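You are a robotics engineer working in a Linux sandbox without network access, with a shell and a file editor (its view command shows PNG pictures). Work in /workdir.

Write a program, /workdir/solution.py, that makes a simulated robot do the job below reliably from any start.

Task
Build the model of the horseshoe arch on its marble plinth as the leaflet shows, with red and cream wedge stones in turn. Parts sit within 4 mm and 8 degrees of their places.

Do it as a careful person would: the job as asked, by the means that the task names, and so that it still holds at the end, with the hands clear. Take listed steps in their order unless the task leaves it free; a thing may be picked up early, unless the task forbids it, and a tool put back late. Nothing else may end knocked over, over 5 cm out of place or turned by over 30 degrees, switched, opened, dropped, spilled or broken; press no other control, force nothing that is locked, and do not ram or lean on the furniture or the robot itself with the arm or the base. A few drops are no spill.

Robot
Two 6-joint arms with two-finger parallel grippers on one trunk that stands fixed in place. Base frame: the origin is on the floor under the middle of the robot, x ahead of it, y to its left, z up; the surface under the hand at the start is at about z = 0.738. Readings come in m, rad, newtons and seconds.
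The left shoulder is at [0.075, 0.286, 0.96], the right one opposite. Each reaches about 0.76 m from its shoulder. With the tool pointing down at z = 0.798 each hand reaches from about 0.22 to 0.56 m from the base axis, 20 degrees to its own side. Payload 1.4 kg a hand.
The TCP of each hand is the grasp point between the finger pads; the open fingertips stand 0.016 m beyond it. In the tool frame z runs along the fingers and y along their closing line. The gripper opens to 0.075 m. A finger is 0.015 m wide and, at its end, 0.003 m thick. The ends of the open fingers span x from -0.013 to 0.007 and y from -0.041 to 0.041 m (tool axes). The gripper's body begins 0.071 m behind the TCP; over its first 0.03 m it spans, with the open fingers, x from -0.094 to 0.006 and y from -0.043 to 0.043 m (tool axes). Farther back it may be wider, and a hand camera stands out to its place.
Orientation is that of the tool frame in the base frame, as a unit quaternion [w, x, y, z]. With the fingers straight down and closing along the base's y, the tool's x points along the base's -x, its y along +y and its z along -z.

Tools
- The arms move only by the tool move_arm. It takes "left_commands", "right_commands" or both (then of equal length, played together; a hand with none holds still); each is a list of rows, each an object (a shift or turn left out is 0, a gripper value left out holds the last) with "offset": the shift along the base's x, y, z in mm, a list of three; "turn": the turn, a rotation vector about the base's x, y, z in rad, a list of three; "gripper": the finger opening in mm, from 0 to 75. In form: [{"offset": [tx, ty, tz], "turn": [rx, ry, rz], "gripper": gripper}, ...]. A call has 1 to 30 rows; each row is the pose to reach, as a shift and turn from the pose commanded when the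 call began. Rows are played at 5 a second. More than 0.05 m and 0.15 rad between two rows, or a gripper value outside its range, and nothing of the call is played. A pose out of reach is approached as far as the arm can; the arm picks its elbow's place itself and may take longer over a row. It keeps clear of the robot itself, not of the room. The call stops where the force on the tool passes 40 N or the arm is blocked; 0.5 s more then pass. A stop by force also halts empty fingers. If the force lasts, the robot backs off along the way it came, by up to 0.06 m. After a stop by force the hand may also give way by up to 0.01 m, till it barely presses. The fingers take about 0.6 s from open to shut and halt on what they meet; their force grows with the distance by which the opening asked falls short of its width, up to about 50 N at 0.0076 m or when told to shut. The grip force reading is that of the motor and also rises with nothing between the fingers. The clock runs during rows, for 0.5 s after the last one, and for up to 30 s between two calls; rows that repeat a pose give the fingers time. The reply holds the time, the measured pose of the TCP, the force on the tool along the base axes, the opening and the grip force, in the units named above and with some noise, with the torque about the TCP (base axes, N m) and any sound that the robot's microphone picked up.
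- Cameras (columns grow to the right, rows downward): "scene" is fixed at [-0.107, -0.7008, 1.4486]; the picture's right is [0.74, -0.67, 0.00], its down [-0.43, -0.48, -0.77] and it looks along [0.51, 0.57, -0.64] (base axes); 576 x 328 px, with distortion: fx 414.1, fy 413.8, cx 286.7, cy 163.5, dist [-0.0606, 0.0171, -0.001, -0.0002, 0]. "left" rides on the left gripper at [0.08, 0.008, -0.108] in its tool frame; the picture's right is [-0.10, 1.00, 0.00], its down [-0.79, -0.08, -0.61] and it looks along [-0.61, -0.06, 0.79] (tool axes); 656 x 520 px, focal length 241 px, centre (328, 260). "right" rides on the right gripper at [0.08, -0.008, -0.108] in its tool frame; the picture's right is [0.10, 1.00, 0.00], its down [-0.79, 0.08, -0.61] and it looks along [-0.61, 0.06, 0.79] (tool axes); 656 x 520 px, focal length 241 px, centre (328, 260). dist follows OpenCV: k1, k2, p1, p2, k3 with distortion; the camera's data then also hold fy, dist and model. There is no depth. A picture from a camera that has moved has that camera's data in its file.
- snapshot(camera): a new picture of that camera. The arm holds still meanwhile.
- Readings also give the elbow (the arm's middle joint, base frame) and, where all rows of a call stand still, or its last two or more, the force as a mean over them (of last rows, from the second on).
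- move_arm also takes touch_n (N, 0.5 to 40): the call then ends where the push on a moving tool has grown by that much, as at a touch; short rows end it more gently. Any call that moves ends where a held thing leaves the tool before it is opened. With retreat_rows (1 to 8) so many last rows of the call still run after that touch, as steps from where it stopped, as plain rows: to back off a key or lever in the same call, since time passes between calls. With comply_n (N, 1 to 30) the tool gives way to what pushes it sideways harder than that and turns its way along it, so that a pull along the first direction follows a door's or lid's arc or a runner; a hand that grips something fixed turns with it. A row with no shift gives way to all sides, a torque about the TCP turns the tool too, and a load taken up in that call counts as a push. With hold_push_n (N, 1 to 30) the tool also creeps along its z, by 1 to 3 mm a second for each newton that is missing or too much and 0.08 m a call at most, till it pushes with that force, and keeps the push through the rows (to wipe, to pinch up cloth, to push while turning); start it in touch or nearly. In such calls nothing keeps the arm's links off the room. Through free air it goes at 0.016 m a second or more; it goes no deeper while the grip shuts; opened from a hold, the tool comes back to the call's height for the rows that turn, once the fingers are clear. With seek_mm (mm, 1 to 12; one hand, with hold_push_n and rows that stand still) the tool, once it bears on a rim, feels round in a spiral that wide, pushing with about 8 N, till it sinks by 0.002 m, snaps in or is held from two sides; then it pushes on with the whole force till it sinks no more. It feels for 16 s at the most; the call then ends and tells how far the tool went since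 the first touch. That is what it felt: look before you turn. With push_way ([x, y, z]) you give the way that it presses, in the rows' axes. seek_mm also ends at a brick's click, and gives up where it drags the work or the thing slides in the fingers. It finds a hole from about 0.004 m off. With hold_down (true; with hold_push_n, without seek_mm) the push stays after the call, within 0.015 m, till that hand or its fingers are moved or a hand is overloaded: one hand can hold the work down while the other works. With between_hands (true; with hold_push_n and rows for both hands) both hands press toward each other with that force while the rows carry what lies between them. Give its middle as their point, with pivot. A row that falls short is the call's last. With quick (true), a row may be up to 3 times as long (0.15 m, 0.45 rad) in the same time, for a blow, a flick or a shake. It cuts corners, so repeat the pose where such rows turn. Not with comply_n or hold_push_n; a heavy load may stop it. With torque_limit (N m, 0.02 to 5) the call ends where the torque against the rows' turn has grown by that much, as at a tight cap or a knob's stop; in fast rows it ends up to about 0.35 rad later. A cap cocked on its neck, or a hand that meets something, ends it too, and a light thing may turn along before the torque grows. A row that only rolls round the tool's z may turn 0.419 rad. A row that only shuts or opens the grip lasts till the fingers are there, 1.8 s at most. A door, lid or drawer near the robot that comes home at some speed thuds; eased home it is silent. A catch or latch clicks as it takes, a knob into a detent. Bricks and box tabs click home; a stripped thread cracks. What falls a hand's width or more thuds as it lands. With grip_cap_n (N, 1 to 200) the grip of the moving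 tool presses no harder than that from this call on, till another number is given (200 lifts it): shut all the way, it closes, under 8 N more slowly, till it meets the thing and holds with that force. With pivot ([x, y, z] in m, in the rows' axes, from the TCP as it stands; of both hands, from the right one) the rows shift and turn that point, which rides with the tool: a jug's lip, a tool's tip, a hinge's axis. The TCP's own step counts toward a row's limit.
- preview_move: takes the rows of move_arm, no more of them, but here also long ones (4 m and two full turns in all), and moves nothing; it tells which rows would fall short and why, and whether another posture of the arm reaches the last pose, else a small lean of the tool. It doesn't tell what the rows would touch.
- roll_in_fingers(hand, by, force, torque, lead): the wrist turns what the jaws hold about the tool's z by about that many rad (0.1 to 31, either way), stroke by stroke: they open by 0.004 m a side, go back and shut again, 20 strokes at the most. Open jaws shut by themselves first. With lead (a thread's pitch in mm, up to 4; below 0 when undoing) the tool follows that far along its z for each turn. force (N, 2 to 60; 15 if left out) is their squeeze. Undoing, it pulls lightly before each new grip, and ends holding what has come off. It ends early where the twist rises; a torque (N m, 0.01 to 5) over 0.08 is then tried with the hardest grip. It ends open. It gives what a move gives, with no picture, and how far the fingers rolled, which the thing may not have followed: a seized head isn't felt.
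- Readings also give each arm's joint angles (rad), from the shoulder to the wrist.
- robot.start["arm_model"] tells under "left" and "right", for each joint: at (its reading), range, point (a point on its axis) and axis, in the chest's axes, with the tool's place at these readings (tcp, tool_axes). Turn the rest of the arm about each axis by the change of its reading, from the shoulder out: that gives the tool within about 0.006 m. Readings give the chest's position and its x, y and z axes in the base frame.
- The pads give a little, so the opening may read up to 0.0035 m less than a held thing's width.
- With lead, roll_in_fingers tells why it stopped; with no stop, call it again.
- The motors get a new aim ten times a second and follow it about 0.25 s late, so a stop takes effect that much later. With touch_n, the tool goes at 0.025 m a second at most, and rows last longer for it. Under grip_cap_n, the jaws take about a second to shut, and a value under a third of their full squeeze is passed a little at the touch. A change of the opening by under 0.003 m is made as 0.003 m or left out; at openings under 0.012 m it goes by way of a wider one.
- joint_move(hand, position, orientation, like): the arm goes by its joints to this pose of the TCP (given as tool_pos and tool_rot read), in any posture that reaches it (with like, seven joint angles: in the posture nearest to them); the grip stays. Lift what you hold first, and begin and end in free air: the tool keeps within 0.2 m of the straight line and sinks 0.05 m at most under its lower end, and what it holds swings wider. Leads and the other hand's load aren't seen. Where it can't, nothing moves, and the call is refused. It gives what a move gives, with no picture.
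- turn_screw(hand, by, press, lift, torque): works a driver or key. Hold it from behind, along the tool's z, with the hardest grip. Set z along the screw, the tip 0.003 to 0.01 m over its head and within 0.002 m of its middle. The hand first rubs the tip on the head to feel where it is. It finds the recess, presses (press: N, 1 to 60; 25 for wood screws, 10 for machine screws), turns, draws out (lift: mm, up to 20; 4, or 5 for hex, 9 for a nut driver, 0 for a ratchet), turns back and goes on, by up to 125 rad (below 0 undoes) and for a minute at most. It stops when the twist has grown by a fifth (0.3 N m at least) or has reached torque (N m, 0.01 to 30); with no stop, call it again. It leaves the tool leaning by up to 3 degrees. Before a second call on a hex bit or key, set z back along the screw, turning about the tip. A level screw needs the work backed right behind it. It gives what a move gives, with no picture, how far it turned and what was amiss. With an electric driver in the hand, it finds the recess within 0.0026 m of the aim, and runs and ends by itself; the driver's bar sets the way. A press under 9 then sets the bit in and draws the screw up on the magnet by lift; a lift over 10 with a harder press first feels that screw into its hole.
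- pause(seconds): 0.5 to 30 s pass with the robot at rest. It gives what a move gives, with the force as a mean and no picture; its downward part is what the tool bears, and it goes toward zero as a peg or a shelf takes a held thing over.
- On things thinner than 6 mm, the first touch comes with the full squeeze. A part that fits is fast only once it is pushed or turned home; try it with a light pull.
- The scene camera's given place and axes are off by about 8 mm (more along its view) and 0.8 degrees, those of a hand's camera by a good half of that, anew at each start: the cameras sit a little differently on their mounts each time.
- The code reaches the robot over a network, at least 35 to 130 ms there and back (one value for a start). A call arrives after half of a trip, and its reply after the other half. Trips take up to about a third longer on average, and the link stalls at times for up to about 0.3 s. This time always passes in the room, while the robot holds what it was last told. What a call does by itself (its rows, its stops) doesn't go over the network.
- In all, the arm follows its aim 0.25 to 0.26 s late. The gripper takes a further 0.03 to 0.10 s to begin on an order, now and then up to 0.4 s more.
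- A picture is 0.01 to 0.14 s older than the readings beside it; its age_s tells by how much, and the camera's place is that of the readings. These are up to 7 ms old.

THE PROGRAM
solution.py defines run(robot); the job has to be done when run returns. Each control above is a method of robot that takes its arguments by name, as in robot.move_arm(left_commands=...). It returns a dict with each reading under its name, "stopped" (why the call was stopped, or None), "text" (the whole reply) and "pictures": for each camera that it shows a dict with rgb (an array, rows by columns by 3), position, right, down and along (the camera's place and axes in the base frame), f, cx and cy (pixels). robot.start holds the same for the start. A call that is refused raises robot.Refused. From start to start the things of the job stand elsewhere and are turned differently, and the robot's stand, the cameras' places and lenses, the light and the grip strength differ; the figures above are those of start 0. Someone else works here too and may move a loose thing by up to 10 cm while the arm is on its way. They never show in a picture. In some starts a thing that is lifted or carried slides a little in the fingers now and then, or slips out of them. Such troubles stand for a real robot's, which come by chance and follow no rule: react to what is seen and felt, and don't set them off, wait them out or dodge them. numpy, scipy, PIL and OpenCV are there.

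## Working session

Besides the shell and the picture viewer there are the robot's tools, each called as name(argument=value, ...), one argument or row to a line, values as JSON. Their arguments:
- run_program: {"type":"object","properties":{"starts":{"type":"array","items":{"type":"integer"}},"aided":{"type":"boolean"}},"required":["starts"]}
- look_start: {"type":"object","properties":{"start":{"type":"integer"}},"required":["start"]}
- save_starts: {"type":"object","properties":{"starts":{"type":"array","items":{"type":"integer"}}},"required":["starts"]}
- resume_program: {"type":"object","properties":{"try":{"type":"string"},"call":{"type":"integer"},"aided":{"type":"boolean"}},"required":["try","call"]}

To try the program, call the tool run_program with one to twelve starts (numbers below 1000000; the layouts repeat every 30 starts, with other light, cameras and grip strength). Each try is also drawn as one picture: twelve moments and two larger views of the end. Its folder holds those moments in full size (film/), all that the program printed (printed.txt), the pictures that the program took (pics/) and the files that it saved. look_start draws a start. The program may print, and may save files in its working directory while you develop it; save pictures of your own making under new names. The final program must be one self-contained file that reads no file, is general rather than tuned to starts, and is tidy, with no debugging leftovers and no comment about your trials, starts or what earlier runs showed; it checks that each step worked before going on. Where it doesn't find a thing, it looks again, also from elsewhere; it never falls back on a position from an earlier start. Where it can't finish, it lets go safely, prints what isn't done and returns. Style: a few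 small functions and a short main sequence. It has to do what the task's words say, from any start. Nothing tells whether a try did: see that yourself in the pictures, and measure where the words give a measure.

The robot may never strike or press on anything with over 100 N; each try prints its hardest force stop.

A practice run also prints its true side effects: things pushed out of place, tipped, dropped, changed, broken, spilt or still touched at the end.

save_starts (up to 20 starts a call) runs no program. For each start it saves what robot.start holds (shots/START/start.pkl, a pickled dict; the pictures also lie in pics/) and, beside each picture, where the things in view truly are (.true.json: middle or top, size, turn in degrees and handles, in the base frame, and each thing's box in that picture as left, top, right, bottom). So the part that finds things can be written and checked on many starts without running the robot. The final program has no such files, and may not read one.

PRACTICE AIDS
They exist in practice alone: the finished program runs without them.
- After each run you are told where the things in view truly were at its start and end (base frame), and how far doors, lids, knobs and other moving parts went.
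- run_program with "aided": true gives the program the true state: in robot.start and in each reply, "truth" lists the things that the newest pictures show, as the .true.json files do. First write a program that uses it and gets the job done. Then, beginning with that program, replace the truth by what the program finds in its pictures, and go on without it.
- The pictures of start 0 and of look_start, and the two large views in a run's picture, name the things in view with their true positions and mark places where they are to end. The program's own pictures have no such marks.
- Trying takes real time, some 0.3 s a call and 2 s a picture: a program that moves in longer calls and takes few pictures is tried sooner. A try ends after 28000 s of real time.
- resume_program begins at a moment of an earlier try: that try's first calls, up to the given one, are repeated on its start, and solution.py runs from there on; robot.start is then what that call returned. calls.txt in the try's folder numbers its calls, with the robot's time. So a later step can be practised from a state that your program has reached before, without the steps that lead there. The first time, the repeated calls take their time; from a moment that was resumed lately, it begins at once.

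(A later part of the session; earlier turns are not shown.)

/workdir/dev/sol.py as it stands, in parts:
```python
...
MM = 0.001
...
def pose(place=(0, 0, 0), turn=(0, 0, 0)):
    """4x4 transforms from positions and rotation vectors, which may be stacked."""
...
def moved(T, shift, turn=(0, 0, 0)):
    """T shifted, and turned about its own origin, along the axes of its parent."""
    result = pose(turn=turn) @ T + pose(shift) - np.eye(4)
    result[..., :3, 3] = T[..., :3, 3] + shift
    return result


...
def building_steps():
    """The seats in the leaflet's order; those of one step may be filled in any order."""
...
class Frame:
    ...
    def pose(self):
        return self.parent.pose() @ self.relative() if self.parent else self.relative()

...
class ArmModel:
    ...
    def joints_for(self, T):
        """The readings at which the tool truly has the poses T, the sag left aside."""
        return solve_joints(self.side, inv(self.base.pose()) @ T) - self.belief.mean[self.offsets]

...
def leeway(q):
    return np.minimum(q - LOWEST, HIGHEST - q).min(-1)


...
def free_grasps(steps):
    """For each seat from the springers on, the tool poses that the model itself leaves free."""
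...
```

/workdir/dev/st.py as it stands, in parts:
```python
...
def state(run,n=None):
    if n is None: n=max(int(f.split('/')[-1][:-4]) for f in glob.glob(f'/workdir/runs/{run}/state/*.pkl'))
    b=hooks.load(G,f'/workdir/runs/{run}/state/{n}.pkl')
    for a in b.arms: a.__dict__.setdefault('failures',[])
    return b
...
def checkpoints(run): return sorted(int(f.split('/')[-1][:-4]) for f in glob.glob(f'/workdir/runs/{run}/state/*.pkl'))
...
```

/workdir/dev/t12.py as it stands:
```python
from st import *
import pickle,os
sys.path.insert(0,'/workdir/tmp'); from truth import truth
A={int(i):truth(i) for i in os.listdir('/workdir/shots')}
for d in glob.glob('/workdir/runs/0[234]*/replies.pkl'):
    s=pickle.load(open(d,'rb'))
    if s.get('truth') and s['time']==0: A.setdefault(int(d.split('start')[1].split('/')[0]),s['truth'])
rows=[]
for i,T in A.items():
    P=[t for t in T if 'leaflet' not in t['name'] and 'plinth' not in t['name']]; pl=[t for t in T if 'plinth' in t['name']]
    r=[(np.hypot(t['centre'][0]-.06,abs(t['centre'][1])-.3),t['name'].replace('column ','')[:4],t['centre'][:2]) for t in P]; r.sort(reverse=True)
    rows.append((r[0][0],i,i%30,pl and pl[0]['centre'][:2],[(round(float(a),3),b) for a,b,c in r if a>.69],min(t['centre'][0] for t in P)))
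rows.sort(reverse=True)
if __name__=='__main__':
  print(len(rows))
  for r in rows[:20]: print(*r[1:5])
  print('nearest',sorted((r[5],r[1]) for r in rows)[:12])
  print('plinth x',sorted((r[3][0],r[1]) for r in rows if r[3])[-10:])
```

```bash
cd /workdir/dev; sed -n 1,340p src/60_acting.py
```

```text
# ---------------------------------------------------------------- moving an arm

GRIP_FORCE = 25
DITHER = np.array([10, 12, -13, 11, 10, 10]) * 1e-3  # joint swings that just overcome the friction
SLIDES = (3, 0.3, 7, 4, 6, 4), (8, 0.5, 8, 40, 200, 40)  # how a part may sink, or also turn, between the pads


class Arm(ArmModel):
    """Moves an arm to true poses."""

    def __init__(self, robot, world, hand):
        super().__init__(world.belief, hand, robot.start)
        self.robot, self.world, self.other = robot, world, None
        self.command, self.goal = tool_pose(robot.start, hand), self.pose()
        self.stopped_at = None  # the joint angles at a stop, after which the command is in doubt
        self.load, self.parked = None, False
        self.borne = []  # the weights that the commands make up for
        self.failures = []  # tool poses at which a step did not work
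        self.rest = self.socket @ pose(turn=self.side * Z) @ pose((0.25, 0, 0.07), -0.2 * Y) @ POINTING_DOWN

    def send(self, poses, opening=None, **options):
        """Commands poses as they are read; gives the pose reached and why the robot stopped."""
        grip = {} if opening is None else {"gripper": float(min(opening / MM, 75))}
        self.anchor()
        rows = [{"offset": (shift / MM).tolist(), "turn": turn.tolist(), **grip}
                for shift, turn in zip(*step_to(self.command, poses))]
        try:
            reply = self.robot.move_arm(**{self.hand + "_commands": rows}, **options)
        except self.robot.Refused as refusal:
            return self.command, f"a move was refused: {refusal}"
        self.command, self.parked = poses[-1], False
        return tool_pose(reply, self.hand), self.note(reply)

    def note(self, reply):
        """Takes in the readings after a move; gives why it was cut short, if it was."""
        self.read(tool_pose(reply, self.hand))
        self.width = reply[self.hand + "_width"]
        stop = reply["stopped"] or "a pose was out of reach" * ("out of reach" in reply["text"])
        for arm in (self, self.other) if stop else ():
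            arm.command, arm.stopped_at = tool_pose(reply, arm.hand), list(reply[arm.hand + "_joint angles"])
        return stop

    def anchor(self):
        """After a stop, names the pose from which the robot is to count its rows."""
        if self.stopped_at:
            turn = np.roll(Rotation.from_matrix(self.command[:3, :3]).as_quat(), 1)
            with suppress(self.robot.Refused):
                reply = self.robot.joint_move(hand=self.hand, position=self.command[:3, 3].tolist(),
                                              orientation=turn.tolist(), like=self.stopped_at)
                self.stopped_at = None
                self.note(reply)

    def play(self, poses, opening=None, **options):
        """Like send, for any number of poses; raises a Setback if the arm is held up or loses its load."""
        for first in range(0, len(poses), 30):
            reached, stop = self.send(poses[first:first + 30], opening, **options)
            shift, turn = step_to(self.command, reached)
            if norm(shift) > 0.05:
                share = np.linspace(0.1, 1, 10)[:, None]
                stop = self.send(moved(self.command, share * shift, share * turn))[1] or "the arm fell short"
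            if self.load and (self.width < 12 * MM or "left the tool" in stop):
                part, self.load, self.borne, self.goal = self.load, None, [], self.pose()
                self.open(part.kind.widths[0] + GAPE)
                self.world.lose([part], "slipped out of the fingers")
            if stop:
                self.goal = self.pose()
                raise Setback(stop)

    def posture(self, T):
        """The joint angles to command for true tool poses that lie close together."""
        q = self.joints_for(T)
        middle = q.reshape(-1, 6).mean(0)
        return q - sag(self.side, middle) - joint_torques(self.side, middle, self.borne) / STIFFNESS

    def follow(self, postures, goal, opening=None):
        self.goal = goal
        limited = postures.clip(LOWEST * (1, 1, 0, 1, 1, 1), HIGHEST)
        self.play(self.socket @ link_poses(self.side, limited)[:, -1], opening)

    def glide(self, T, step=0.008, dither=0.45, settle=0.0):
        """Moves straight to T.  Dither on the way and fading dither at the end unstick the joints."""
        shift, turn = step_to(self.goal, T)
        count = int(max(norm(shift) / step, norm(turn) / 0.06)) + 1
        fading = np.linspace(settle, 0, int(12 * settle) + 1)
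        share = np.r_[np.arange(1, count + 1) / count, np.ones(len(fading))][:, None]
        swing = np.r_[np.full(count, dither), fading] * (-1) ** np.arange(len(share))
        self.follow(self.posture(moved(self.goal, share * shift, share * turn)) + np.outer(swing, DITHER), T)

    def feel_to(self, T, step):
        """Glides to T in short legs; stops and gives False where something holds the tool back."""
        start, (shift, turn) = self.goal, step_to(self.goal, T)
        legs = int(norm(shift) / 0.016) + 1
        for leg in range(1, legs + 1):
            self.glide(moved(start, shift * leg / legs, turn * leg / legs), step, settle=0.5 * (leg == legs))
            if norm(step_to(self.goal, self.pose())[0]) > 0.011:
                return False
        return True

    def draw(self, shift):
        """Moves by a level shift against a drag, then slackens; gives how far the tool has come."""
        start, goal = self.pose(), self.goal
        for _ in range(4):
            rest = shift - step_to(start, self.pose())[0] * (1, 1, 0)
            if rest @ unit(shift) > 3 * MM:
                self.glide(moved(self.goal, rest), 0.003)
        shift = step_to(start, self.pose())[0] * (1, 1, 0)
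        self.glide(moved(goal, shift), 0.003)
        return shift

    def travel(self, T, room, opening=None):
        """Moves to T round whatever is in the way, and slowly where it comes near."""
        balls = finger_balls(self.width, opening or self.width)[::3]
        if self.load:
            points = self.load.kind.shape.skin
            points = apply(self.load.relative(), points[::len(points) // 60])
            balls = np.r_[balls, np.c_[points, np.zeros(len(points))]]
        way = route(self, room, solve_joints(self.side, inv(self.socket) @ self.command), self.posture(T), balls)
        if way is None:
            raise Setback("there is no free way for the arm")
        fine = np.concatenate([np.linspace(a, b, 50) for a, b in zip(way, way[1:])])
        links = self.links(fine)
        strides = room.clearance(links[1:], balls, 0.05).clip(min=0.006) * 0.8
        shifts, turns = (norm(step, axis=1) for step in step_to(links[:-1, -1], links[1:, -1]))
        rows = np.r_[0, np.max([shifts / strides, turns / 0.13, np.abs(np.diff(fine, axis=0)).max(1) / 0.17], 0).cumsum()]
        count = int(rows[-1]) + 3
        speed = np.minimum(np.arange(1, count + 1), np.arange(count, 0, -1)).clip(max=3)
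        times = speed.cumsum() / speed.sum() * rows[-1]
        self.follow(np.transpose([np.interp(times, rows, joint) for joint in fine.T]), T, opening)

    def open(self, opening):
        if abs(self.width - min(opening, OPEN)) > 3 * MM:
            self.play(np.array([self.command]), opening)

    def shut(self):
        self.play(np.array([self.command] * 3), 0, grip_cap_n=GRIP_FORCE)

    def release(self):
        """Gives the load's weight over to what it rests on, and opens."""
        self.borne = []
        self.glide(self.goal, dither=0)
        self.load = None
        self.send(np.array([self.command]), self.width + GAPE)


# ---------------------------------------------------------------- looking, taking and leaving

class Hands:
    """What both arms can do, with the help of their cameras."""

    def __init__(self, robot):
        self.robot, self.world, self.steps = robot, World(), building_steps()
        self.arms = [Arm(robot, self.world, hand) for hand in SIDES]
        self.arms[0].other, self.arms[1].other = self.arms[::-1]
        self.seats = [seat for step in self.steps for seat in step]
        self.looks = []
        self.unchecked = False  # whether a hand has been at the arch since it was last inspected

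    def travel(self, arm, T, opening=None):
        if T is not arm.rest:
            self.park(arm.other)
        arm.travel(T, Room(surface(self.world.standing()), arm_surface(arm.other)), opening)

    def park(self, arm):
        if not arm.parked:
            self.travel(arm, arm.rest)
            arm.parked = True

    def look(self, arm):
        view = self.world.observe(arm, self.robot.snapshot(camera=arm.hand)["pictures"][arm.hand])
        if arm.load:
            self.world.belief.loosen(arm.load.slot, (0.15, 0.03, 0.15, 1, 1 if arm.load.kind.round else 4, 1))
            self.world.realign(view, arm.load, *SLIDES)
        return view

    def look_at(self, point, arms=None, ideal=None):
        used = [eye for target, eye in self.looks if norm(target - point) < 0.08]
        arm, T = viewpoint(self.world, arms or self.arms, point, used, ideal)
        self.looks.append((point, (T @ arm.mount)[:3, 3] if arm else point))
        if arm:
            self.travel(arm, T)
            return self.look(arm)

    def look_for_plinth(self):
        for _ in range(4):
            if self.look_at(self.world.plinth.pose()[:3, 3]) and self.world.plinth.shows():
                break

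    def part_in(self, seat):
        return next((part for part in self.world.parts if part.seat is seat), None)

    def arch(self):
        """The seated parts that can still be knocked out of place."""
        seats = self.seats[8:] if self.part_in(self.seats[8]) else self.steps[3]
        return [part for part in map(self.part_in, seats) if part]

    def guides(self, seat):
        """The parts that a part has to be fitted into on its way to the seat."""
        return list(map(self.part_in, {TYMPANUM: self.steps[3], RED: self.steps[4], CREAM: self.steps[4]}.get(seat.kind, [])))

    def target_of(self, seat, shift=0 * Z):
        """A seat's pose in the plinth's frame: the panel enters where the springers are, the stones follow the panel."""
        guides = [part.relative() for part in self.guides(seat)]
        if seat.kind is TYMPANUM and shift[2] > 0.01:
            right, left = (apply(T, -0.02 * X)[1] for T in guides)
            return moved(seat.local, (right + left) / 2 * Y, (right - left) / 0.104 * Z)
        return guides[0] @ inv(self.seats[8].local) @ seat.local if seat.kind in STONES else seat.local

    def measure(self, view, part, seat):
        """Takes a part to be on the seat, and fits it from there; gives whether it shows."""
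        home = self.target_of(seat)
        part.attach(self.world.plinth, home, seat.doubts[0], home)
        part.seat = seat
        if view:
            self.world.realign(view, part, *seat.doubts[1:])
        return bool(view) and part.shows() and (part.kind is not RED or has_colour(view, view.redness, RED, part.pose()))

    def inspect(self, parts, arms=None):
        """Measures seated parts from the front.  It takes two views to call one out of place, three to call it lost."""
        doubted, astray, absent = list(parts), [part for part in parts if part.astray], []
        for attempt in range(4):
            arms = arms if arms and not attempt else [arm for arm in self.arms if not arm.load]
            view = doubted and self.look_at(np.mean([part.middle() for part in doubted], 0), arms,
                                            apply(self.world.plinth.pose(), (0, -0.25, 0.27)))
            if view and not attempt and not self.world.model_shows():
                self.look_for_plinth()
                continue
            for part in doubted[:] if view else ():
                if not self.measure(view, part, part.seat):
                    absent += [part] * (part.share > 0.3)
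                elif part.in_place() or part in astray:
                    doubted.remove(part)
                    part.astray = not part.in_place()
                else:
                    astray.append(part)
        self.unchecked = any(part in astray and not part.astray for part in doubted)
        gone = [part for part in doubted if absent.count(part) > 2 and not any(
            other.seat.rests_on(part.seat) for other in parts if other not in doubted)]
        if gone:
            self.world.lose(gone, "is not on its seat")

    def steer(self, arm, target, tolerance):
        """Brings the tool to target(), which every picture tells better."""
        for grace in (0, 1, 2, 2):
            if leeway(arm.joints_for(target())) < -0.03:
                break
            arm.glide(target(), 0.006, settle=1)
            self.look(arm)
            shift, turn = step_to(arm.pose(), target())
            if np.hypot(norm(shift * (1, 1, 0.6)), 0.04 * norm(turn)) < tolerance + grace * MM:
                return
        raise Setback("the hand does not get to its place")

    def pick(self, station, choice):
        arm, grasp, width = station.hold(choice)
        part, planned = station.owner, station.owner.pose()
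        square, opening = inv(planned) @ station.pose, OPEN if station.wide else width + GAPE

        def target(shift=0 * Z):
            if part not in self.world.parts or not part.kind.near(planned, part.pose(), 0.006, 0.12):
                raise Setback(f"the {part.kind.name} is not where it was")
            upright = part.kind.round and abs(planned[2, 2]) > 0.9
            return moved((moved(planned, (part.pose() - planned)[:3, 3]) if upright else part.pose()) @ square @ grasp, shift)

        self.travel(arm, target(station.shifts[0]), opening)
        view = self.look(arm)
        if part.seat:
            self.unchecked, part.astray = True, part.astray and not part.amiss()
            if part.amiss():
                raise Setback(f"the {part.kind.name} does not show where it was")
        elif part in self.world.parts and not part.shows():
            self.world.realign(view, part, 10 * ON_TABLE)
            if part.amiss():
                self.world.lose([part], "does not show where it was")
        way_out = [target(shift) for shift in station.shifts[-2::-1]]
        try:
            arm.glide(way_out[-1], settle=0.6)
            self.steer(arm, target, (1.1 if part.kind is FOOT else 1.8) * MM)
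            held = inv(arm.pose()) @ target() @ inv(grasp)
            arm.shut()
            if not -5 * MM < arm.width - width < (25 if station.wide else 4) * MM:
                arm.open(opening)
                self.world.lose([part], "was not between the fingers")
            shift, turn = step_to(inv(grasp), held)
            doubt = (3, 1, 3, 150, 50, 150) if station.wide else (0.7, 0.3, 0.7, 12, 7 if part.kind.round else 20, 12)
            plumb = pose(PINCH, np.arctan2(arm.goal[2, 0], arm.goal[2, 2]) * Y)
            part.attach(arm, moved(inv(grasp), shift * (1, 0, 1), turn * Y), doubt, plumb)
            arm.load, part.seat, part.astray, part.picks = part, None, False, part.picks + 1
            arm.borne = [(6, apply(part.relative(), part.kind.shape.middle), part.kind.weight)]
            way_out = [moved(arm.goal, shift) for shift in station.shifts[-2::-1]]
        finally:
            for T in way_out:
                arm.glide(T)
        self.look(arm)

    def place(self, station, choice):
        """Brings the held part to a seat or to a stop on the table, and lets go once it is there."""
        arm, grasp, _ = station.hold(choice)
        part, seat, plinth = arm.load, station.owner, self.world.plinth
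        part.local = part.local @ inv(grasp @ part.relative())  # the same pose, as the plan sees it

        def target(shift):
            goal = plinth.pose() @ self.target_of(seat, shift) if seat else station.pose
            if seat and not part.kind.near(plinth.pose() @ seat.local, station.pose, 0.008, 0.1):
                raise Setback("the plinth was moved")
            if seat and part.amiss() or not part.kind.near(part.relative(), inv(grasp), 0.005, 0.2):
                raise Setback(f"the {part.kind.name} slid in the fingers")
            return moved(goal, shift) @ inv(part.relative())

        self.travel(arm, target(station.shifts[0]))
        view = self.look(arm)
        if seat and not self.world.model_shows():
            self.look_for_plinth()
            raise Setback("the model does not show where it was")
        for guide in self.guides(seat) if seat else ():
            if not self.measure(view, guide, guide.seat):
                self.measure(None, guide, guide.seat)
            elif not guide.in_place():
                self.inspect([guide])
                raise Setback(f"the {guide.kind.name} seems to have moved")
        way_out = [target(shift) for shift in station.shifts[-2::-1]]
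        try:
            if seat:
                self.unchecked = True
                self.insert(arm, station, target)
            else:
                arm.glide(target(station.shifts[-1]), 0.005, settle=0.5)
            arm.release()
            part.attach(None, station.again.pose, 1.5 * ON_TABLE)
            part.judged_from = np.inf
            if seat:
                self.measure(None, part, seat)
        finally:
            for T in way_out:
                arm.glide(T)
        view = self.look(arm)
        if seat and not (part.kind.round and self.measure(view, part, seat) and part.in_place()):
            self.inspect([part] if part.kind.round else self.arch(), [arm])

    def insert(self, arm, station, target):
        """Takes the held part onto its rod or into its groove; where it does not enter, aims anew."""
```

```bash
cd /workdir/dev; sed -n 341,660p src/60_acting.py
```

```text
        seat, (aim, home) = station.owner, station.shifts[1:]
        way, deep = unit(aim - home), norm(aim - home) > 0.02
        entered, slack = (aim - 0.013 * way, 3.5 * MM) if deep else (home, seat.slack)
        for attempt, aside in enumerate(np.outer((0, 0, 1, -1, 2, -2, 0), self.world.plinth.pose()[:3, 1] * MM)):
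            self.steer(arm, lambda: target(aim + aside), 1.3 * MM)
            wedged = 2.5 * MM * (attempt == 6 and seat.kind in STONES)  # a wedged stone settles once it is free
            if self.advance_to(arm, target, entered + aside, way, slack + wedged):
                if not deep or self.advance_to(arm, target, home, way, seat.slack):
                    return
                depth = step_to(arm.pose(), target(entered))[0] @ way
                if depth > 6 * MM and seat.kind is not TYMPANUM:  # cocked on its rod, it slides on once it is free
                    return arm.glide(target(entered - depth * way))
                break
        raise Setback(f"the {station.kind.name} did not go in")

    def advance_to(self, arm, target, shift, way, slack):
        """Moves in against the way, gently; gives whether the part got to the shift."""
        stride = 5 * MM if arm.load.kind is TYMPANUM else 1.5 * MM  # a lingering panel would turn the springers
        for beyond in (0, 1 * MM, 2 * MM):
            T = target(shift - beyond * way)
            free = arm.feel_to(T, max(stride, norm(step_to(arm.goal, T)[0]) / 30))
            self.look(arm)
            short = step_to(target(shift) @ pose(PINCH), arm.pose() @ pose(PINCH))[0]
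            if short @ way < slack and norm(short) < slack + 3 * MM:
                return True
            if not free or short @ way > 5 * MM and beyond:
                break
        return False

    def carry(self, parts, seats):
        """Does the next pick or place that brings one of the parts to a seat, or else aside."""
        stations, choices = plan_transfer(self.world, self.arms, parts, seats)
        if stations:
            part = stations[0].owner
            held = part.parent in self.arms
            if held and part.picks > 3:  # the plans for this part go round in circles
                stations[1].blame(choices[0])
            try:
                (self.place if held else self.pick)(stations[held], choices[0])
            except Setback:
                stations[held].blame(choices[0])
                raise
        return bool(stations)

    def set_aside(self, part, depth=3):
        """Moves a part to a free spot, and before it whatever keeps the hand from it."""
        if part.parent in self.arms or self.carry([part], []):
            return self.carry([part], [])
        return depth and not part.seat and self.make_room(part, depth - 1)

    def make_room(self, part, depth=3):
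        others = blockers(self.world, self.arms, part)
        arm = min(self.arms, key=lambda arm: norm(arm.socket[:3, 3] - part.middle()))
        lane = part.middle() + np.outer(np.linspace(0, 0.25, 50), unit(arm.socket[:3, 3] - part.middle()))
        self.world.reserved += [lane + 0.03 * Y, lane - 0.03 * Y] * bool(others)
        return any(self.set_aside(other, depth) for other in others)

    def shove(self, part):
        """Shoves a part that cannot be taken where it lies over the table."""
        station, shift = plan_shove(self.world, self.arms, part)
        if station:
            choice = station.costs.min(2).argmin()
            arm, grasp, _ = station.hold(choice)
            station.blame(choice)  # should it be needed again, another way is tried
            beside = moved(station.pose @ grasp, -part.middle())
            self.travel(arm, moved(beside, part.middle() + HOVER * Z), 1 * MM)
            self.look(arm)
            try:
                self.steer(arm, lambda: moved(beside, part.middle()), 2 * MM)
                arm.glide(moved(arm.goal, shift), 0.004)
                arm.glide(moved(arm.goal, -0.008 * unit(shift)))
            finally:
                arm.glide(moved(arm.goal, HOVER * Z))
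            part.attach(None, moved(part.pose(), shift), 0)
            self.world.lose([part], "had to be shoved")

    def free(self, part):
        """Does what it can for a part for which there is no way to its seat."""
        if self.make_room(part):
            return True
        if not part.seat and np.isinf(cost_to_take(self.arms, part, surface(self.world.standing(part)))):
            return self.shove(part)
        return part.picks < 8 and self.set_aside(part)

    def push_home(self, part):
        """Pushes a low stone that stands out back against the panel, with shut fingers."""
        part.pushes += 1
        home = self.world.plinth.pose() @ self.target_of(part.seat)
        out = home[:3, 2] * (1, 1, 0)
        others = Room(surface(self.world.standing(part)))
        station = Station(OUTER_FACE, home, self.arms, others, (0.025 * out, 0 * out)).check()
        if np.isinf(station.costs.min()):
            return False
        choice = station.costs.min(2).argmin()
        arm, grasp, _ = station.hold(choice)
        station.blame(choice)  # should it be needed again, another way is tried

        def target(gap):
            return moved(self.world.plinth.pose() @ self.target_of(part.seat) @ grasp, gap * out)

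        self.travel(arm, moved(target(0.03), 0.01 * Z), 1 * MM)
        self.look(arm)
        self.steer(arm, lambda: target(0.015), 1.5 * MM)
        self.unchecked, part.astray = True, False
        try:
            arm.glide(target(-2 * MM * part.pushes), 1 * MM, settle=0.5)
        finally:
            arm.glide(target(0.03))
        self.inspect(self.arch(), [arm])
        return True

    def pull_rod(self, x, shift):
        """Takes the rod at x low down and draws it by the shift, and the plinth with it."""
        world = self.world

        def rod():
            return world.plinth.pose() @ pose(x * X)

        station = Station(ROD, rod(), self.arms, Room(surface(world.standing())), (0.1 * Z, 0 * Z)).check()
        station.costs += Station(ROD, moved(rod(), shift), self.arms, Room(surface(world.loose() + [world.leaflet])),
                                 (0.1 * Z, 0 * Z)).check().costs
        if np.isinf(station.costs.min()):
            return False
        arm, grasp, width = station.hold(station.costs.min(2).argmin())
        self.travel(arm, moved(rod() @ grasp, (ROD_TOP * MM + 0.03 - grasp[2, 3]) * Z), width + GAPE)
        above = arm.goal
        self.look(arm)
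        try:
            self.steer(arm, lambda: rod() @ grasp, 2.5 * MM)
            arm.shut()
            shift = arm.draw(shift)
        finally:
            arm.open(width + GAPE)
            arm.glide(moved(arm.goal, (above - arm.goal)[2, 3] * Z))
        axis = unit(rod()[:3, 3] + shift - apply(world.plinth.pose(), -x * X)) * np.sign(x)
        world.plinth.attach(None, pose(rod()[:3, 3] + shift - x * axis, np.arctan2(axis[1], axis[0]) * Z), 4 * ON_TABLE)
        self.look(arm)
        return True


# ---------------------------------------------------------------- the job

SIGHTS = [(x, y, 0.025) for x, y in ((-0.13, -0.38), (-0.13, 0.38), (0.15, -0.4), (0.15, 0.4), (-0.19, 0), (0.12, 0),
                                     (0, -0.62), (0, 0.62))] + [(0, 0, 0.2)]  # as shifts from the plinth


class Builder(Hands):
    def __init__(self, robot):
        super().__init__(robot)
        self.stand = None  # the plinth's pose when its reach was last checked
        self.next_stand = None

    def survey(self):
        """Finds the plinth and the leaflet, and learns both arms' errors from them."""
        world = self.world
        for arm in self.arms:
            arm.open(OPEN)
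        for y in (0.01, -0.01, -0.35, 0.35, -0.15, 0.15, -0.55, 0.55) * 2:
            if not world.plinth:
                self.look_at(np.array([0.5, y, TABLE]), [self.arms[y < 0]])
        if not world.plinth:
            raise Setback("the plinth was not found")
        for arm in sorted(self.arms, key=lambda arm: arm.parked):
            for i, (x, y) in enumerate([(0, 0), (0, 0), (0, 0), (0.2, 0), (0.2, -0.15), (0.2, 0.15)] * 2):
                if i < 3 or arm.rough() or not world.leaflet:
                    self.look_at(world.plinth.middle() + (x, y, 0), [arm])
        if not world.leaflet:
            raise Setback("the leaflet, which the arms have to avoid, was not found")

    def find_seated(self, view):
        """Notes lost parts that have come to lie on an open seat, rightly or not."""
        world = self.world
        for seat in self.open_seats() if world.upset else ():
            there = [part for part in world.loose(seat.kind)
                     if seat.kind.near(part.pose(), world.plinth.pose() @ seat.local, 0.01, 0.3)]
            if not self.part_in(seat) and (there or seat.kind in world.missing()):
                part = there[0] if there else Thing(world.belief, seat.kind, seat.local, 0)
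                if self.measure(view, part, seat) and part.share > 0.5 or there:
                    world.parts += [part] * (not there)
                    self.inspect([part])
                else:
                    world.belief.release(part.slot)
                    if seat.kind in STONES and part.share > 0.5:
                        world.find_in_groove(view, seat)

    def search(self):
        """Looks round until every part is accounted for, or the table and the model have been seen twice."""
        world, tried = self.world, []
        sights = list(world.plinth.pose()[:3, 3] + SIGHTS) * 2
        while world.missing() and sights:
            unsure = [part for part in world.loose() if not part.confirmed()
                      and part.kind in world.missing() and tried.count(part) < 2]
            if unsure:
                hand = min(self.arms, key=lambda arm: arm.parked).pose()[:3, 3]
                tried.append(min(unsure, key=lambda part: norm(part.middle() - hand)))
            self.find_seated(self.look_at(tried[-1].middle() if unsure else (world.lost_at or sights).pop(0)))
            world.upset |= len(sights) <= len(SIGHTS)
            self.unchecked = True  # a falling part may have hit the arch
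        for part in world.loose():
            if not part.confirmed():
                world.forget(part)
        world.lost_at.clear()
        world.expected = {kind: min(count, sum(part.kind is kind for part in world.parts))
                          for kind, count in STOCK.items()}
        world.ground = world.ground or [*apply(world.plinth.pose(), PLINTH.shape.pieces[0])[:, :2],
                                        *(part.middle()[:2] for part in world.parts)]

    def draw_plinth_near(self):
        """If a seat is out of reach, shifts the plinth, by less than 5 cm and 30 degrees."""
        world = self.world
        if self.next_stand is None:
            self.next_stand = plan_stand(world, self.arms, free_grasps(self.steps))
        if self.next_stand is not None:
            world.reserved = [sweep(world.plinth.pose(), self.next_stand)]
            for part in in_the_way(world, world.reserved[0]):
                self.set_aside(part)
            for _ in range(6):
                shifts = {x: apply(self.next_stand - world.plinth.pose(), x * X) for x in (ROD_X * MM, -ROD_X * MM)}
                x = max(shifts, key=lambda x: norm(shifts[x]))
                if norm(shifts[x]) < 0.007 or not self.pull_rod(x, shifts[x] * min(1, 0.035 / norm(shifts[x]))):
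                    break
        world.reserved, self.next_stand = [], None

    def fetch_shut_in(self):
        """Brings out the parts that the growing model would keep the hands from."""
        world = self.world
        for part in world.loose():
            last = max(i for i, seat in enumerate(self.seats) if seat.kind is part.kind)
            model = [apply(world.plinth.pose() @ seat.local, seat.kind.shape.skin) for seat in self.seats[:last]]
            bare = surface([world.plinth, world.leaflet])
            if part in world.parts and (cost_to_take(self.arms, part, np.concatenate([bare, *model]))
                                        > cost_to_take(self.arms, part, bare) + 2):
                self.set_aside(part)

    def prepare(self):
        """Makes sure that all parts are known and, each time the plinth stands anew, within reach."""
        world = self.world
        if not world.leaflet:
            self.survey()
        self.search()
        if self.stand is None or not PLINTH.near(self.stand, world.plinth.pose(), 0.01, 0.1):
            self.draw_plinth_near()
            self.fetch_shut_in()
            self.stand = world.plinth.pose()

    def sits(self, seat):
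        part = self.part_in(seat)
        return bool(part) and not part.astray

    def open_seats(self):
        """The seats that the first unfinished step still has to fill."""
        return next(filter(None, ([seat for seat in step if not self.sits(seat)] for step in self.steps)), [])

    def mend(self, seats):
        """Pushes back a low stone, or takes off what was built on top of a seat that needs work."""
        if any(part and part.stands_out() and self.push_home(part) for part in map(self.part_in, seats)):
            return True
        step = next(i for i, step in enumerate(self.steps) if seats[0] in step)
        above = [part for later in self.steps[step + 1:] for part in map(self.part_in, later) if part]
        return bool(above) and self.set_aside(above[-1])

    def supply(self, kind):
        """The loose parts of a kind; one that has fallen onto the plinth goes first."""
        parts = self.world.loose(kind)
        if not parts:
            self.world.expected, self.world.upset = dict(STOCK), True
            raise Setback(f"a {kind.name} was not found")
        return [part for part in parts if apply(part.pose(), kind.shape.corners)[:, 2].min() > TABLE + 0.01] or parts

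    def advance(self):
        """Does one more move toward the finished model; gives False when none is left to do."""
        self.looks.clear()
        held = [arm.load for arm in self.arms if arm.load]
        if not held:
            self.prepare()
        if self.unchecked:
            self.inspect(self.arch())
        for arm in sorted(self.arms, key=lambda arm: arm.parked):
            if not self.open_seats():
                self.inspect(self.arch(), [arm])
        seats = self.open_seats()
        if not held and (not seats or self.mend(seats)):
            return bool(seats)
        parts = held or [part for part in map(self.part_in, seats) if part][:1] or self.supply(seats[0].kind)
        seats = [seat for seat in seats if self.part_in(seat) in (None, *parts) and seat.kind is parts[0].kind]
        if seats and not (held and held[0].amiss()) and self.carry(parts, seats):
            return True
        return self.set_aside(held[0]) if held else any(self.free(part) for part in parts)

    def let_go(self):
        """Puts down what a hand still holds; gives False when there is no more to do."""
        return any(self.set_aside(arm.load) for arm in self.arms if arm.load)

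    def undone(self):
        return [seat.kind.name for seat in self.seats if not self.sits(seat)]

    def persist(self, move, patience):
        """Repeats a move until it has no more to do, or has gone wrong too often at one stage of the model."""
        stages = []
        for _ in range(200):
            try:
                if not move():
                    return
            except Setback as setback:
                print("Setback:", setback)
                stages.append(len(self.undone()))
                if stages.count(stages[-1]) > patience:
                    return


def run(robot):
    builder = Builder(robot)
    builder.persist(builder.advance, 12)
    builder.persist(builder.let_go, 3)
    print("Not in place: " + ", ".join(builder.undone()) if builder.undone() else "The arch is built.")
```

```bash
cd /workdir/dev; ls ../runs | grep 047; cat st.py; for s in 25 1029 1044; do echo == $s; cat ../runs/047*start$s/printed.txt | tail -5; tail -12 ../runs/047*start$s/log.txt | cut -c1-170; done
```

```text
047_start1003
047_start1009
047_start1028
047_start1029
047_start1031
047_start1044
047_start1056
047_start1068
047_start1071
047_start1073
047_start25
047_start65
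"""load a checkpoint: from st import *; b=state(run,n)"""
from ctl import *
import sol,hooks,glob,json,time
G=vars(sol)
def state(run,n=None):
    if n is None: n=max(int(f.split('/')[-1][:-4]) for f in glob.glob(f'/workdir/runs/{run}/state/*.pkl'))
    b=hooks.load(G,f'/workdir/runs/{run}/state/{n}.pkl')
    for a in b.arms: a.__dict__.setdefault('failures',[])
    return b
def pictures(run):
    st,L=replies(run); out={}; w={h:st[h+'_width'] for h in SIDES}
    files=[f for f in sorted(glob.glob(f'/workdir/runs/{run}/pics/*.png'),key=lambda f:int(f.split('/')[-1].split('_')[0])) if not f.split('/')[-1].startswith('000')]
    files=files[-sum(l[1]=='snapshot' for l in L):]
    for n,name,kw,r in L:
        if name=='snapshot':
            h=kw['camera']; out[len(out)+1]=(h,r['pictures'][h],files[len(out)],w[h])
        else: w={h:r[h+'_width'] for h in SIDES}
    return out
def see(b,P,i,out=None):
    h,p,f,w=P[i]; p=dict(p,rgb=cv2.imread(f)[...,::-1]); arm=b.arms[h=='right']; arm.width=w
    v=b.world.observe(arm,p)
    if out: cv2.imwrite('/workdir/tmp/m.png',hooks.overlay(G,b.world,v,p['rgb']))
    return v
def calls(run):
    """call number of each picture"""
    return {i+1:l[0] for i,l in enumerate(l for l in replies(run)[1] if l[1]=='snapshot')}
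def checkpoints(run): return sorted(int(f.split('/')[-1][:-4]) for f in glob.glob(f'/workdir/runs/{run}/state/*.pkl'))
np.set_printoptions(precision=1,suppress=True,linewidth=200)
def show(st,ch):
    for i,c in enumerate(ch):
        for s in (st[i].again,st[i+1]):
            arm,g,w=s.hold(c); T=s.pose@g
            print('   ',arm.hand[0],(s.pose[:3,3]*1e3).round(),'down',-s.pose[2,:3],'gap %.1f'%(s.shifts[-1,2]*1e3),'tilt %.0f'%np.degrees(np.arccos(-T[2,2])),'w%.0f'%(w*1e3),'grip',apply(g,PINCH)*1e3,'cost %.1f'%s.costs.min(2).ravel()[c])
def loose(w):
    for p in w.loose(): print('  ',p.kind.name,(p.middle()*1e3).round(),'down',-p.pose()[2,:3],p.confirmed())
== 25
0 setbacks; calls 821 pics 280 cpu 377 MB 455 real 2441; Not in place: red wedge stone
 821  1819  377  END seat 5 capital [-0.1 -0.1 -0.3] 0.0
 821  1819  377  END seat 6 springer [ 0.3 -0.6  0. ] 0.5
 821  1819  377  END seat 7 springer [-0.4 -0.8 -0.1] 1.1
 821  1819  377  END seat 8 tympanum [-0.4 -1.2  0.3] 0.8
 821  1819  377  END seat 9 red [ 0.8 -0.7  0.3] 0.2
 821  1819  377  END seat 10 red [-0.5 -1.8  0.3] 0.9
 821  1819  377  END seat 11 cream [-0.5 -1.1 -0.3] 0.8
 821  1819  377  END seat 12 cream [-0.1 -1.6 -0. ] 1.3
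 821  1819  377  END seat 13 red [-0.6 -1.4 -0.5] 0.4
 821  1819  377  END seat 14 red [-0.1 -1.5 -0.5] 0.6
 821  1819  377  END seat 15 cream [-0.2 -1.3 -0.7] 0.7
 821  1819  377  END seat 16 cream [-0.1 -1.4 -0.8] 0.3
== 1029
1 setbacks; calls 797 pics 276 cpu 399 MB 467 real 2540; Not in place: red wedge stone
 797  1839  399  END seat 5 capital [ 0.1 -0.6 -0.1] 0.2
 797  1839  399  END seat 6 springer [ 0.  -0.6  0.3] 0.6
 797  1839  399  END seat 7 springer [ 0.  -0.6 -0.1] 0.4
 797  1839  399  END seat 8 tympanum [ 0.3 -0.4  0.6] 0.5
 797  1839  399  END seat 9 red [ 0.9 -0.5  0.6] 1.3
 797  1839  399  END seat 10 red [-1.2 -0.7  0.4] 2.8
 797  1839  399  END seat 11 cream [ 0.7 -0.6  0.3] 0.9
 797  1839  399  END seat 12 cream [-0.1 -0.6  0.1] 0.6
 797  1839  399  END seat 13 red [ 0.  -0.6 -0.9] 1.0
 797  1839  399  END seat 14 red [ 0.5 -0.9 -0.8] 0.2
 797  1839  399  END seat 15 cream [ 0.4 -0.5 -1.4] 0.2
 797  1839  399  END seat 16 cream [-0.  -0.6 -0.9] 0.2
== 1044
0 setbacks; calls 495 pics 168 cpu 197 MB 297 real 1461; Not in place: tympanum panel, red wedge stone, red wedge stone, cream wedge stone, cream wedge stone, red wedge stone, red wedge stone, cream wedge stone, cream wedge stone, red wedge stone
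 495  1042  197     -> []
 495  1042  197    -> False
 495  1042  197   -> False
 495  1042  197  PRINT Not in place: tympanum panel, red wedge stone, red wedge stone, cream wedge stone, cream wedge stone, red wedge stone, red wedge stone, cream wedge
 495  1042  197  END seat 0 foot [ 0.3 -0.8 -0.3] 0.2
 495  1042  197  END seat 1 foot [-0.1 -0.8 -0.2] 0.3
 495  1042  197  END seat 2 shaft [ 0.7 -0.5 -0.1] 0.1
 495  1042  197  END seat 3 shaft [-0.7 -0.5 -0.6] 0.4
 495  1042  197  END seat 4 capital [ 0.4 -0.6 -0.1] 0.1
 495  1042  197  END seat 5 capital [-0.1 -0.7 -0.2] 0.2
 495  1042  197  END seat 6 springer [ 0.4 -0.6 -0.1] 0.2
 495  1042  197  END seat 7 springer [-0.1 -0.6 -0.1] 0.5
```

```bash
cd /workdir/dev; export OMP_NUM_THREADS=1; cat > t20.py <<'E'
from st import *
import sys
gr=free_grasps(building_steps())
for s in (25,1029,1044,1028,1031,1009):
    run=f'047_start{s}'
    cps=checkpoints(run)
    b0=state(run,cps[0]); b=state(run)
    print('==',s,cps[0],cps[-1])
    for bb in (b0,b):
        w=bb.world
        if not w.plinth: continue
        T=w.plinth.pose()
        print(' plinth',(T[:3,3]*1e3).round(),'yaw %.0f'%np.degrees(np.arctan2(T[1,0],T[0,0])),'sockets',[(a.base.pose()[:3,3]*1e3).round() for a in bb.arms])
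        print('  n>0.07',[[int((leeway(a.joints_for(T@t))>0.07).sum()) for a in bb.arms] for t in gr])
        print('  max leeway',[round(max(leeway(a.joints_for(T@t)).max() for a in bb.arms),2) for t in gr])
E
python t20.py; for s in 25 1029 1044; do echo == $s; grep -E "pull_rod|draw_plinth|plan_stand" ../runs/047*start$s/log.txt | cut -c1-170; done
```

```text
== 25 0 821
 plinth [553.  67. 738.] yaw -87 sockets [array([ 61., 306., 949.]), array([  64., -298.,  950.])]
  n>0.07 [[0, 21], [31, 0], [20, 11], [0, 83], [104, 0], [0, 50], [59, 0], [2, 18], [27, 0], [25, 5], [13, 7], [0, 0]]
  max leeway [np.float64(0.46), np.float64(0.42), np.float64(0.42), np.float64(0.43), np.float64(0.35), np.float64(0.37), np.float64(0.3), np.float64(0.33), np.float64(0.31), np.float64(0.41), np.float64(0.42), np.float64(-0.04)]
== 1029 0 797
 plinth [568.  44. 738.] yaw -88 sockets [array([ 55., 296., 949.]), array([  74., -298.,  948.])]
  n>0.07 [[0, 22], [24, 0], [12, 11], [0, 85], [71, 0], [0, 52], [29, 0], [0, 18], [10, 0], [16, 5], [4, 8], [0, 0]]
  max leeway [np.float64(0.42), np.float64(0.36), np.float64(0.4), np.float64(0.41), np.float64(0.29), np.float64(0.37), np.float64(0.28), np.float64(0.36), np.float64(0.22), np.float64(0.34), np.float64(0.4), np.float64(-0.05)]
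== 1044 0 495
 plinth [591.  35. 738.] yaw -88 sockets [array([ 59., 302., 948.]), array([  58., -295.,  948.])]
  n>0.07 [[0, 6], [15, 0], [9, 9], [0, 14], [28, 0], [0, 8], [17, 0], [0, 8], [4, 0], [7, 2], [1, 1], [0, 0]]
  max leeway [np.float64(0.22), np.float64(0.33), np.float64(0.26), np.float64(0.17), np.float64(0.24), np.float64(0.12), np.float64(0.23), np.float64(0.17), np.float64(0.13), np.float64(0.31), np.float64(0.23), np.float64(-0.05)]
== 1028 0 787
 plinth [550. -56. 738.] yaw -96 sockets [array([ 69., 298., 946.]), array([  58., -301.,  948.])]
  n>0.07 [[0, 39], [19, 0], [10, 22], [0, 134], [50, 0], [0, 102], [29, 0], [0, 53], [10, 3], [7, 21], [4, 34], [0, 0]]
  max leeway [np.float64(0.51), np.float64(0.32), np.float64(0.56), np.float64(0.51), np.float64(0.37), np.float64(0.49), np.float64(0.32), np.float64(0.44), np.float64(0.42), np.float64(0.49), np.float64(0.53), np.float64(-0.05)]
== 1031 0 563
 plinth [385. 523. 738.] yaw -14 sockets [array([ 74., 306., 945.]), array([  60., -296.,  951.])]
  n>0.07 [[15, 0], [61, 0], [29, 0], [42, 0], [194, 0], [59, 0], [199, 0], [62, 0], [131, 0], [92, 0], [80, 0], [26, 0]]
  max leeway [np.float64(0.94), np.float64(0.71), np.float64(0.74), np.float64(0.99), np.float64(0.67), np.float64(0.96), np.float64(0.62), np.float64(0.89), np.float64(0.6), np.float64(0.81), np.float64(0.67), np.float64(0.72)]
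== 1009 0 599
 plinth [ 484. -244.  738.] yaw -59 sockets [array([ 65., 296., 948.]), array([  71., -299.,  948.])]
  n>0.07 [[0, 29], [22, 59], [15, 39], [0, 38], [80, 191], [0, 64], [77, 161], [0, 86], [43, 82], [13, 98], [19, 53], [0, 13]]
  max leeway [np.float64(0.7), np.float64(1.24), np.float64(1.02), np.float64(0.72), np.float64(1.32), np.float64(0.67), np.float64(1.28), np.float64(0.62), np.float64(1.21), np.float64(0.73), np.float64(1.09), np.float64(0.28)]
== 25
  27    56   21  draw_plinth_near 
  27    56   22   plan_stand [left right] 
  60   135   41   pull_rod -0.072 [-35.   0.   0.] 
  73   169   44   pull_rod 0.072 [-25.  -7.   0.] 
  86   203   47   pull_rod -0.072 [-11.   0.   0.] 
== 1029
  27    56   20  draw_plinth_near 
  27    56   21   plan_stand [left right] 
  42    91   30   pull_rod -0.072 [-35.   0.   0.] 
  54   121   32   pull_rod 0.072 [-28.  -6.   0.] 
  69   161   36   pull_rod -0.072 [-7.  2.  0.] 
== 1044
  25    53   19  draw_plinth_near 
  25    53   20   plan_stand [left right] 
  57   124   35   pull_rod 0.072 [-35.   0.   0.] 
  69   152   37   pull_rod -0.072 [-24.  -3.   0.] 
  81   178   39   pull_rod 0.072 [-10.  -7.   0.] 
  95   207   41   pull_rod 0.072 [-4. -7.  0.] 
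```

```bash
cd /workdir/dev; export OMP_NUM_THREADS=1; cat t13.py | head -50; cat > t21.py <<'E'
from st import *
import sys
gr=free_grasps(building_steps())
for s in (25,1029,1044,1028):
    run=f'047_start{s}'
    cps=checkpoints(run)
    b=state(run); w=b.world
    T=w.plinth.pose()
    g=np.array(w.ground[:8]).mean(0)
    print('==',s,'first',(g*1e3).round(),'now',(T[:3,3]*1e3).round(), 'leaflet',(w.leaflet.pose()[:3,3]*1e3).round())
    for dx in (0,5,10,15,20,30,40,50,60,80):
        T2=moved(T,(-dx*MM,0,0))
        print('  ',dx,[sum(int((leeway(a.joints_for(T2@t))>0.07).sum()) for a in b.arms) for t in gr])
E
python t21.py
```

```text
from t12 import *
import collections
ran={int(d.split('start')[1]) for d in glob.glob('/workdir/runs/0[234]*')}
D=collections.defaultdict(list)
for r in rows:
    if r[3]: D[(r[2],tuple(r[3]))].append(r)
for L in range(30):
    ks=sorted([k for k in D if k[0]==L],key=lambda k:-len(D[k]))
    if len(ks)>1: print(L,*[f"{k[1]} n{len(D[k])} r{D[k][0][0]:.3f} {[str(r[1])+'*'*(r[1] in ran) for r in D[k]] if j else ''};".replace("'",'') for j,k in enumerate(ks)])
== 25 first [593.  66.] now [553.  67. 738.] leaflet [865.  38. 738.]
   0 [21, 31, 31, 83, 104, 50, 59, 20, 27, 30, 20, 0]
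   5 [22, 33, 34, 92, 112, 56, 67, 23, 31, 32, 21, 0]
   10 [25, 35, 35, 100, 119, 64, 72, 30, 32, 43, 30, 0]
   15 [27, 36, 37, 106, 125, 68, 79, 36, 40, 43, 35, 0]
   20 [29, 37, 38, 108, 130, 77, 86, 37, 42, 44, 35, 1]
   30 [32, 40, 41, 122, 142, 91, 97, 53, 49, 57, 44, 1]
   40 [37, 42, 42, 133, 154, 104, 106, 61, 55, 61, 53, 4]
   50 [39, 44, 45, 146, 162, 120, 117, 76, 65, 75, 61, 4]
   60 [41, 46, 46, 152, 172, 133, 126, 85, 69, 76, 71, 7]
   80 [46, 52, 51, 174, 185, 157, 144, 106, 90, 91, 88, 9]
== 1029 first [607.  43.] now [568.  44. 738.] leaflet [780. 201. 738.]
   0 [22, 24, 23, 85, 71, 52, 29, 18, 10, 21, 12, 0]
   5 [25, 27, 26, 91, 79, 63, 38, 23, 14, 25, 21, 0]
   10 [26, 29, 28, 100, 88, 64, 45, 26, 17, 25, 24, 0]
   15 [28, 31, 29, 104, 98, 73, 53, 28, 22, 29, 24, 0]
   20 [30, 33, 32, 115, 106, 79, 61, 35, 26, 36, 27, 0]
   30 [31, 37, 35, 129, 120, 92, 75, 41, 34, 40, 38, 0]
   40 [33, 39, 38, 138, 134, 102, 88, 59, 44, 53, 44, 0]
   50 [37, 43, 41, 148, 145, 113, 102, 65, 54, 56, 60, 1]
   60 [41, 45, 43, 155, 157, 130, 112, 79, 67, 70, 62, 3]
   80 [42, 51, 46, 163, 176, 153, 136, 93, 87, 87, 80, 10]
== 1044 first [633.  31.] now [591.  35. 738.] leaflet [882.  22. 738.]
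   0 [6, 15, 18, 14, 28, 8, 17, 8, 4, 9, 2, 0]
   5 [8, 17, 19, 19, 41, 16, 20, 8, 8, 9, 3, 0]
   10 [10, 20, 19, 29, 52, 16, 29, 8, 8, 9, 5, 0]
   15 [12, 23, 21, 35, 63, 19, 35, 12, 9, 12, 6, 0]
   20 [15, 25, 23, 49, 73, 29, 41, 12, 14, 18, 11, 0]
   30 [19, 29, 27, 69, 88, 40, 54, 16, 22, 21, 15, 0]
   40 [22, 33, 30, 83, 102, 51, 67, 20, 29, 30, 24, 0]
   50 [26, 35, 33, 97, 115, 64, 80, 28, 33, 35, 29, 0]
   60 [30, 38, 36, 111, 127, 76, 93, 41, 42, 47, 36, 0]
   80 [37, 43, 44, 133, 147, 105, 113, 61, 56, 63, 53, 1]
== 1028 first [591. -63.] now [550. -56. 738.] leaflet [858. -22. 738.]
   0 [39, 19, 32, 134, 50, 102, 29, 53, 13, 28, 38, 0]
   5 [41, 21, 34, 141, 62, 107, 34, 58, 21, 29, 38, 0]
   10 [42, 25, 37, 144, 71, 111, 44, 59, 26, 35, 38, 1]
   15 [43, 27, 39, 150, 78, 117, 49, 61, 28, 44, 40, 1]
   20 [45, 29, 41, 156, 89, 121, 60, 67, 32, 47, 51, 1]
   30 [46, 35, 43, 162, 105, 130, 81, 71, 45, 55, 51, 4]
   40 [49, 36, 45, 174, 119, 140, 95, 82, 56, 65, 64, 4]
   50 [50, 39, 46, 178, 132, 146, 112, 87, 72, 74, 68, 7]
   60 [52, 43, 42, 187, 142, 155, 124, 96, 82, 84, 79, 7]
   80 [56, 52, 40, 193, 169, 168, 152, 115, 104, 104, 93, 13]
```

```bash
cd /workdir/dev; cat src/30_belief.py | sed -n 150,291p
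```

```text
        if key != self.cache[0]:
            self.cache = key, self.links(self.q + self.belief.mean[self.slack])
        return self.cache[1]

    def pose(self):
        return self.links_now()[-1]

    def motion(self):
        J, links = self.base.motion(), self.links_now()[:6]
        axes = np.einsum("ijk,ik->ij", links[:, :3, :3], joint_axes(self.side)[:6])
        J[:, self.offsets] = J[:, self.slack] = np.c_[np.cross(links[:, :3, 3], axes), axes].T
        return J

    def joints_for(self, T):
        """The readings at which the tool truly has the poses T, the sag left aside."""
        return solve_joints(self.side, inv(self.base.pose()) @ T) - self.belief.mean[self.offsets]

    def blinds(self):
        """The shapes of the hand, with their poses, that block its own camera's view."""
        return [(PALM, self.pose())] + [
            (shape, self.pose() @ pose(s * self.width / 2 * Y)) for s, shape in FINGERS.items()]


# ---------------------------------------------------------------- pictures

CHANNELS = np.float32([[0.3, 0.59, 0.11], [0.8, -0.8, 0], [0.4, 0.4, -0.8]])


def sample(image, pixels, method=cv2.INTER_LINEAR, outside=0):
    pixels = pixels.astype(np.float32)
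    return cv2.remap(image, pixels[..., 0], pixels[..., 1], method, borderValue=outside)


class View:
    """A picture of a hand camera, prepared for finding edges and colours in it."""

    def __init__(self, picture, arm):
        self.arm, self.f = arm, picture["f"]
        self.centre = np.array([picture["cx"], picture["cy"]]) - 0.5
        rgb = cv2.GaussianBlur(np.float32(picture["rgb"]), (0, 0), 0.6)
        image = cv2.transform(rgb, CHANNELS)
        usual = np.median(image[:len(image) // 2, :, 0])
        gain, self.light = np.clip(130 / usual, 1, 2), image[..., 0] / usual
        self.slopes = [cv2.Sobel(image, -1, *way, scale=gain / 8) for way in ((1, 0), (0, 1))]
        red, green, blue = cv2.split(cv2.GaussianBlur(np.log(rgb + 10), (0, 0), 0.8))
        self.redness, self.warmth = red - green, red - blue
        self.refresh()

    def refresh(self):
        self.camera = self.arm.camera.pose()
        self.eye = self.camera[:3, 3]

    def project(self, points):
        local = (points - self.eye) @ self.camera[:3, :3]
        return local[..., :2] / local[..., 2:].clip(min=1e-3) * self.f + self.centre

    def shows(self, points):
        return (np.abs(self.project(points) - self.centre) < self.centre - 5).all(-1)

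    def within_range(self, points, share=1):
        """Whether points of the table are near and steep enough to tell parts apart there."""
        return norm(points - self.eye, axis=-1) < share * min(0.62, 2 * (self.eye[2] - TABLE))

    def flow(self, points):
        """How the pixels of the points move for each of the six parts of a world twist."""
        local = (points - self.eye) @ self.camera[:3, :3]
        right_down, along = self.camera[:3, :2].T, self.camera[:3, 2]
        shift = (right_down - (local[:, :2] / local[:, 2:])[..., None] * along) * self.f / local[:, 2:, None]
        return np.concatenate([shift, np.cross(points[:, None], shift)], 2)

    def outline(self, shape, T, blinds, most):
        """Pixels, normals and flow of the edge points in sight, and the share that is in sight."""
        facing = shape.edges_seen(apply(inv(T), self.eye))
        seen = facing[self.shows(apply(T, shape.points[facing]))]
        for blind, back in blinds:
            margin = 0.3 * MM if blind in FINGERS.values() else -0.8 * MM  # parts that touch share their edges
            seen = seen[~blind.hides(apply(back, self.eye), apply(back @ T, shape.points[seen]), margin)]
        share = len(seen) / max(len(facing), 1)
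        seen = seen[np.linspace(0, len(seen) - 1, min(len(seen), most)).astype(int)]
        points = apply(T, shape.points[seen])
        flow = self.flow(points)
        along = unit(np.einsum("ijk,ik->ij", flow[..., :3], shape.tangents[seen] @ T[:3, :3].T))
        return self.project(points), along[:, ::-1] * (-1, 1), flow, share

    def slope_across(self, pixels, normals, method=cv2.INTER_CUBIC):
        return sum(sample(self.slopes[i], pixels, method) * normals[:, None, i, None] for i in (0, 1))

    def nearest_edges(self, pixels, normals, reach):
        """For each point, the distance along its normal to the likeliest edge, and its clearness."""
        steps = span(2.5 * reach + 1, 0.5)
        slope = self.slope_across(pixels[:, None] + normals[:, None] * steps[:, None], normals)
        size = norm(slope, axis=2)
        before, peak, after = size[:, :-2], size[:, 1:-1], size[:, 2:]
        offset = steps[1:-1] + 0.25 * (after - before) / np.maximum(2 * peak - before - after, 1e-6)
        offset += 0.16 * np.sign(slope[:, 1:-1, 0])  # blur pushes an edge toward its dark side
        clearness = np.where((peak >= before) & (peak > after), peak ** 2 / (peak ** 2 + 25), 0)
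        best = np.arange(len(pixels)), (clearness * np.exp(-0.5 * (offset / reach) ** 2)
                                        * peak ** 0.3).argmax(1)
        return offset[best] * (clearness[best] > 0), clearness[best]

    def fit(self, pixels, normals, flow, weights, z, reaches):
        """Moves the points, by flow @ z with z of unit prior, onto edges.

        Gives z, its information matrix, and how well an edge bears out each point.
        """
        across = np.einsum("ijk,ij->ik", flow, normals)
        for reach in reaches:
            offset, clearness = self.nearest_edges(pixels + flow @ z, normals, reach)
            wanted = offset + across @ z
            for _ in range(3):
                miss = (wanted - across @ z) / reach
                trust = weights * clearness / (1 + 2 * miss ** 2) ** 2 / (0.3 * reach) ** 2
                information = across.T * trust @ across + np.eye(len(z))
                z = np.linalg.solve(information, across.T @ (trust * wanted))
        return z, information, clearness * np.exp(-0.5 * ((wanted - across @ z) / 0.7) ** 2)

    def search(self, pixels, normals, flow, weights):
        """Like fit, for points that may be many pixels off: tries out the main ways to move."""
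        thin = slice(None, None, len(pixels) // 250 + 1)
        pixels, normals, flow, weights = pixels[thin], normals[thin], flow[thin], weights[thin] * thin.step
        _, sizes, ways = np.linalg.svd(flow.reshape(-1, flow.shape[2]), full_matrices=False)
        sizes, ways = sizes[:12] / np.sqrt(len(pixels)), ways[:12]
        if sizes[0] < 1.2:
            return np.zeros(flow.shape[2])
        flow = flow @ ways.T
        tries = RANDOM.normal(0, 1.3, (int(min(15 * np.prod(1 + sizes[:3]), 4000)), len(ways)))
        tries[:, 3:] = tries[0] = 0
        size = norm(self.slope_across(pixels[:, None] + np.swapaxes(flow @ tries.T, 1, 2), normals,
                                      cv2.INTER_LINEAR), axis=2)
        starts = [0, *np.argsort(-(size / (size + 8)).mean(0))[:10]]
        reaches = [r for r in (6, 6, 4, 4, 3, 2, 1.5, 1) if r < max(sizes[0], 3.5)]
        fits = [self.fit(pixels, normals, flow, weights, tries[i], reaches) for i in starts]
        return max(fits, key=lambda fit: fit[2].mean() - 0.002 * fit[0] @ fit[0])[0] @ ways


def match(normals, support):
    """How well an outline is borne out, with weight on the direction in which it is worst."""
    shares = (normals @ spins(Z, 6, np.pi)[:, :2, 0].T) ** 4
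    by_direction = (support @ shares + 2 * support.mean()) / (shares.sum(0) + 2)
    return (support.mean() + by_direction.min()) / 2
```

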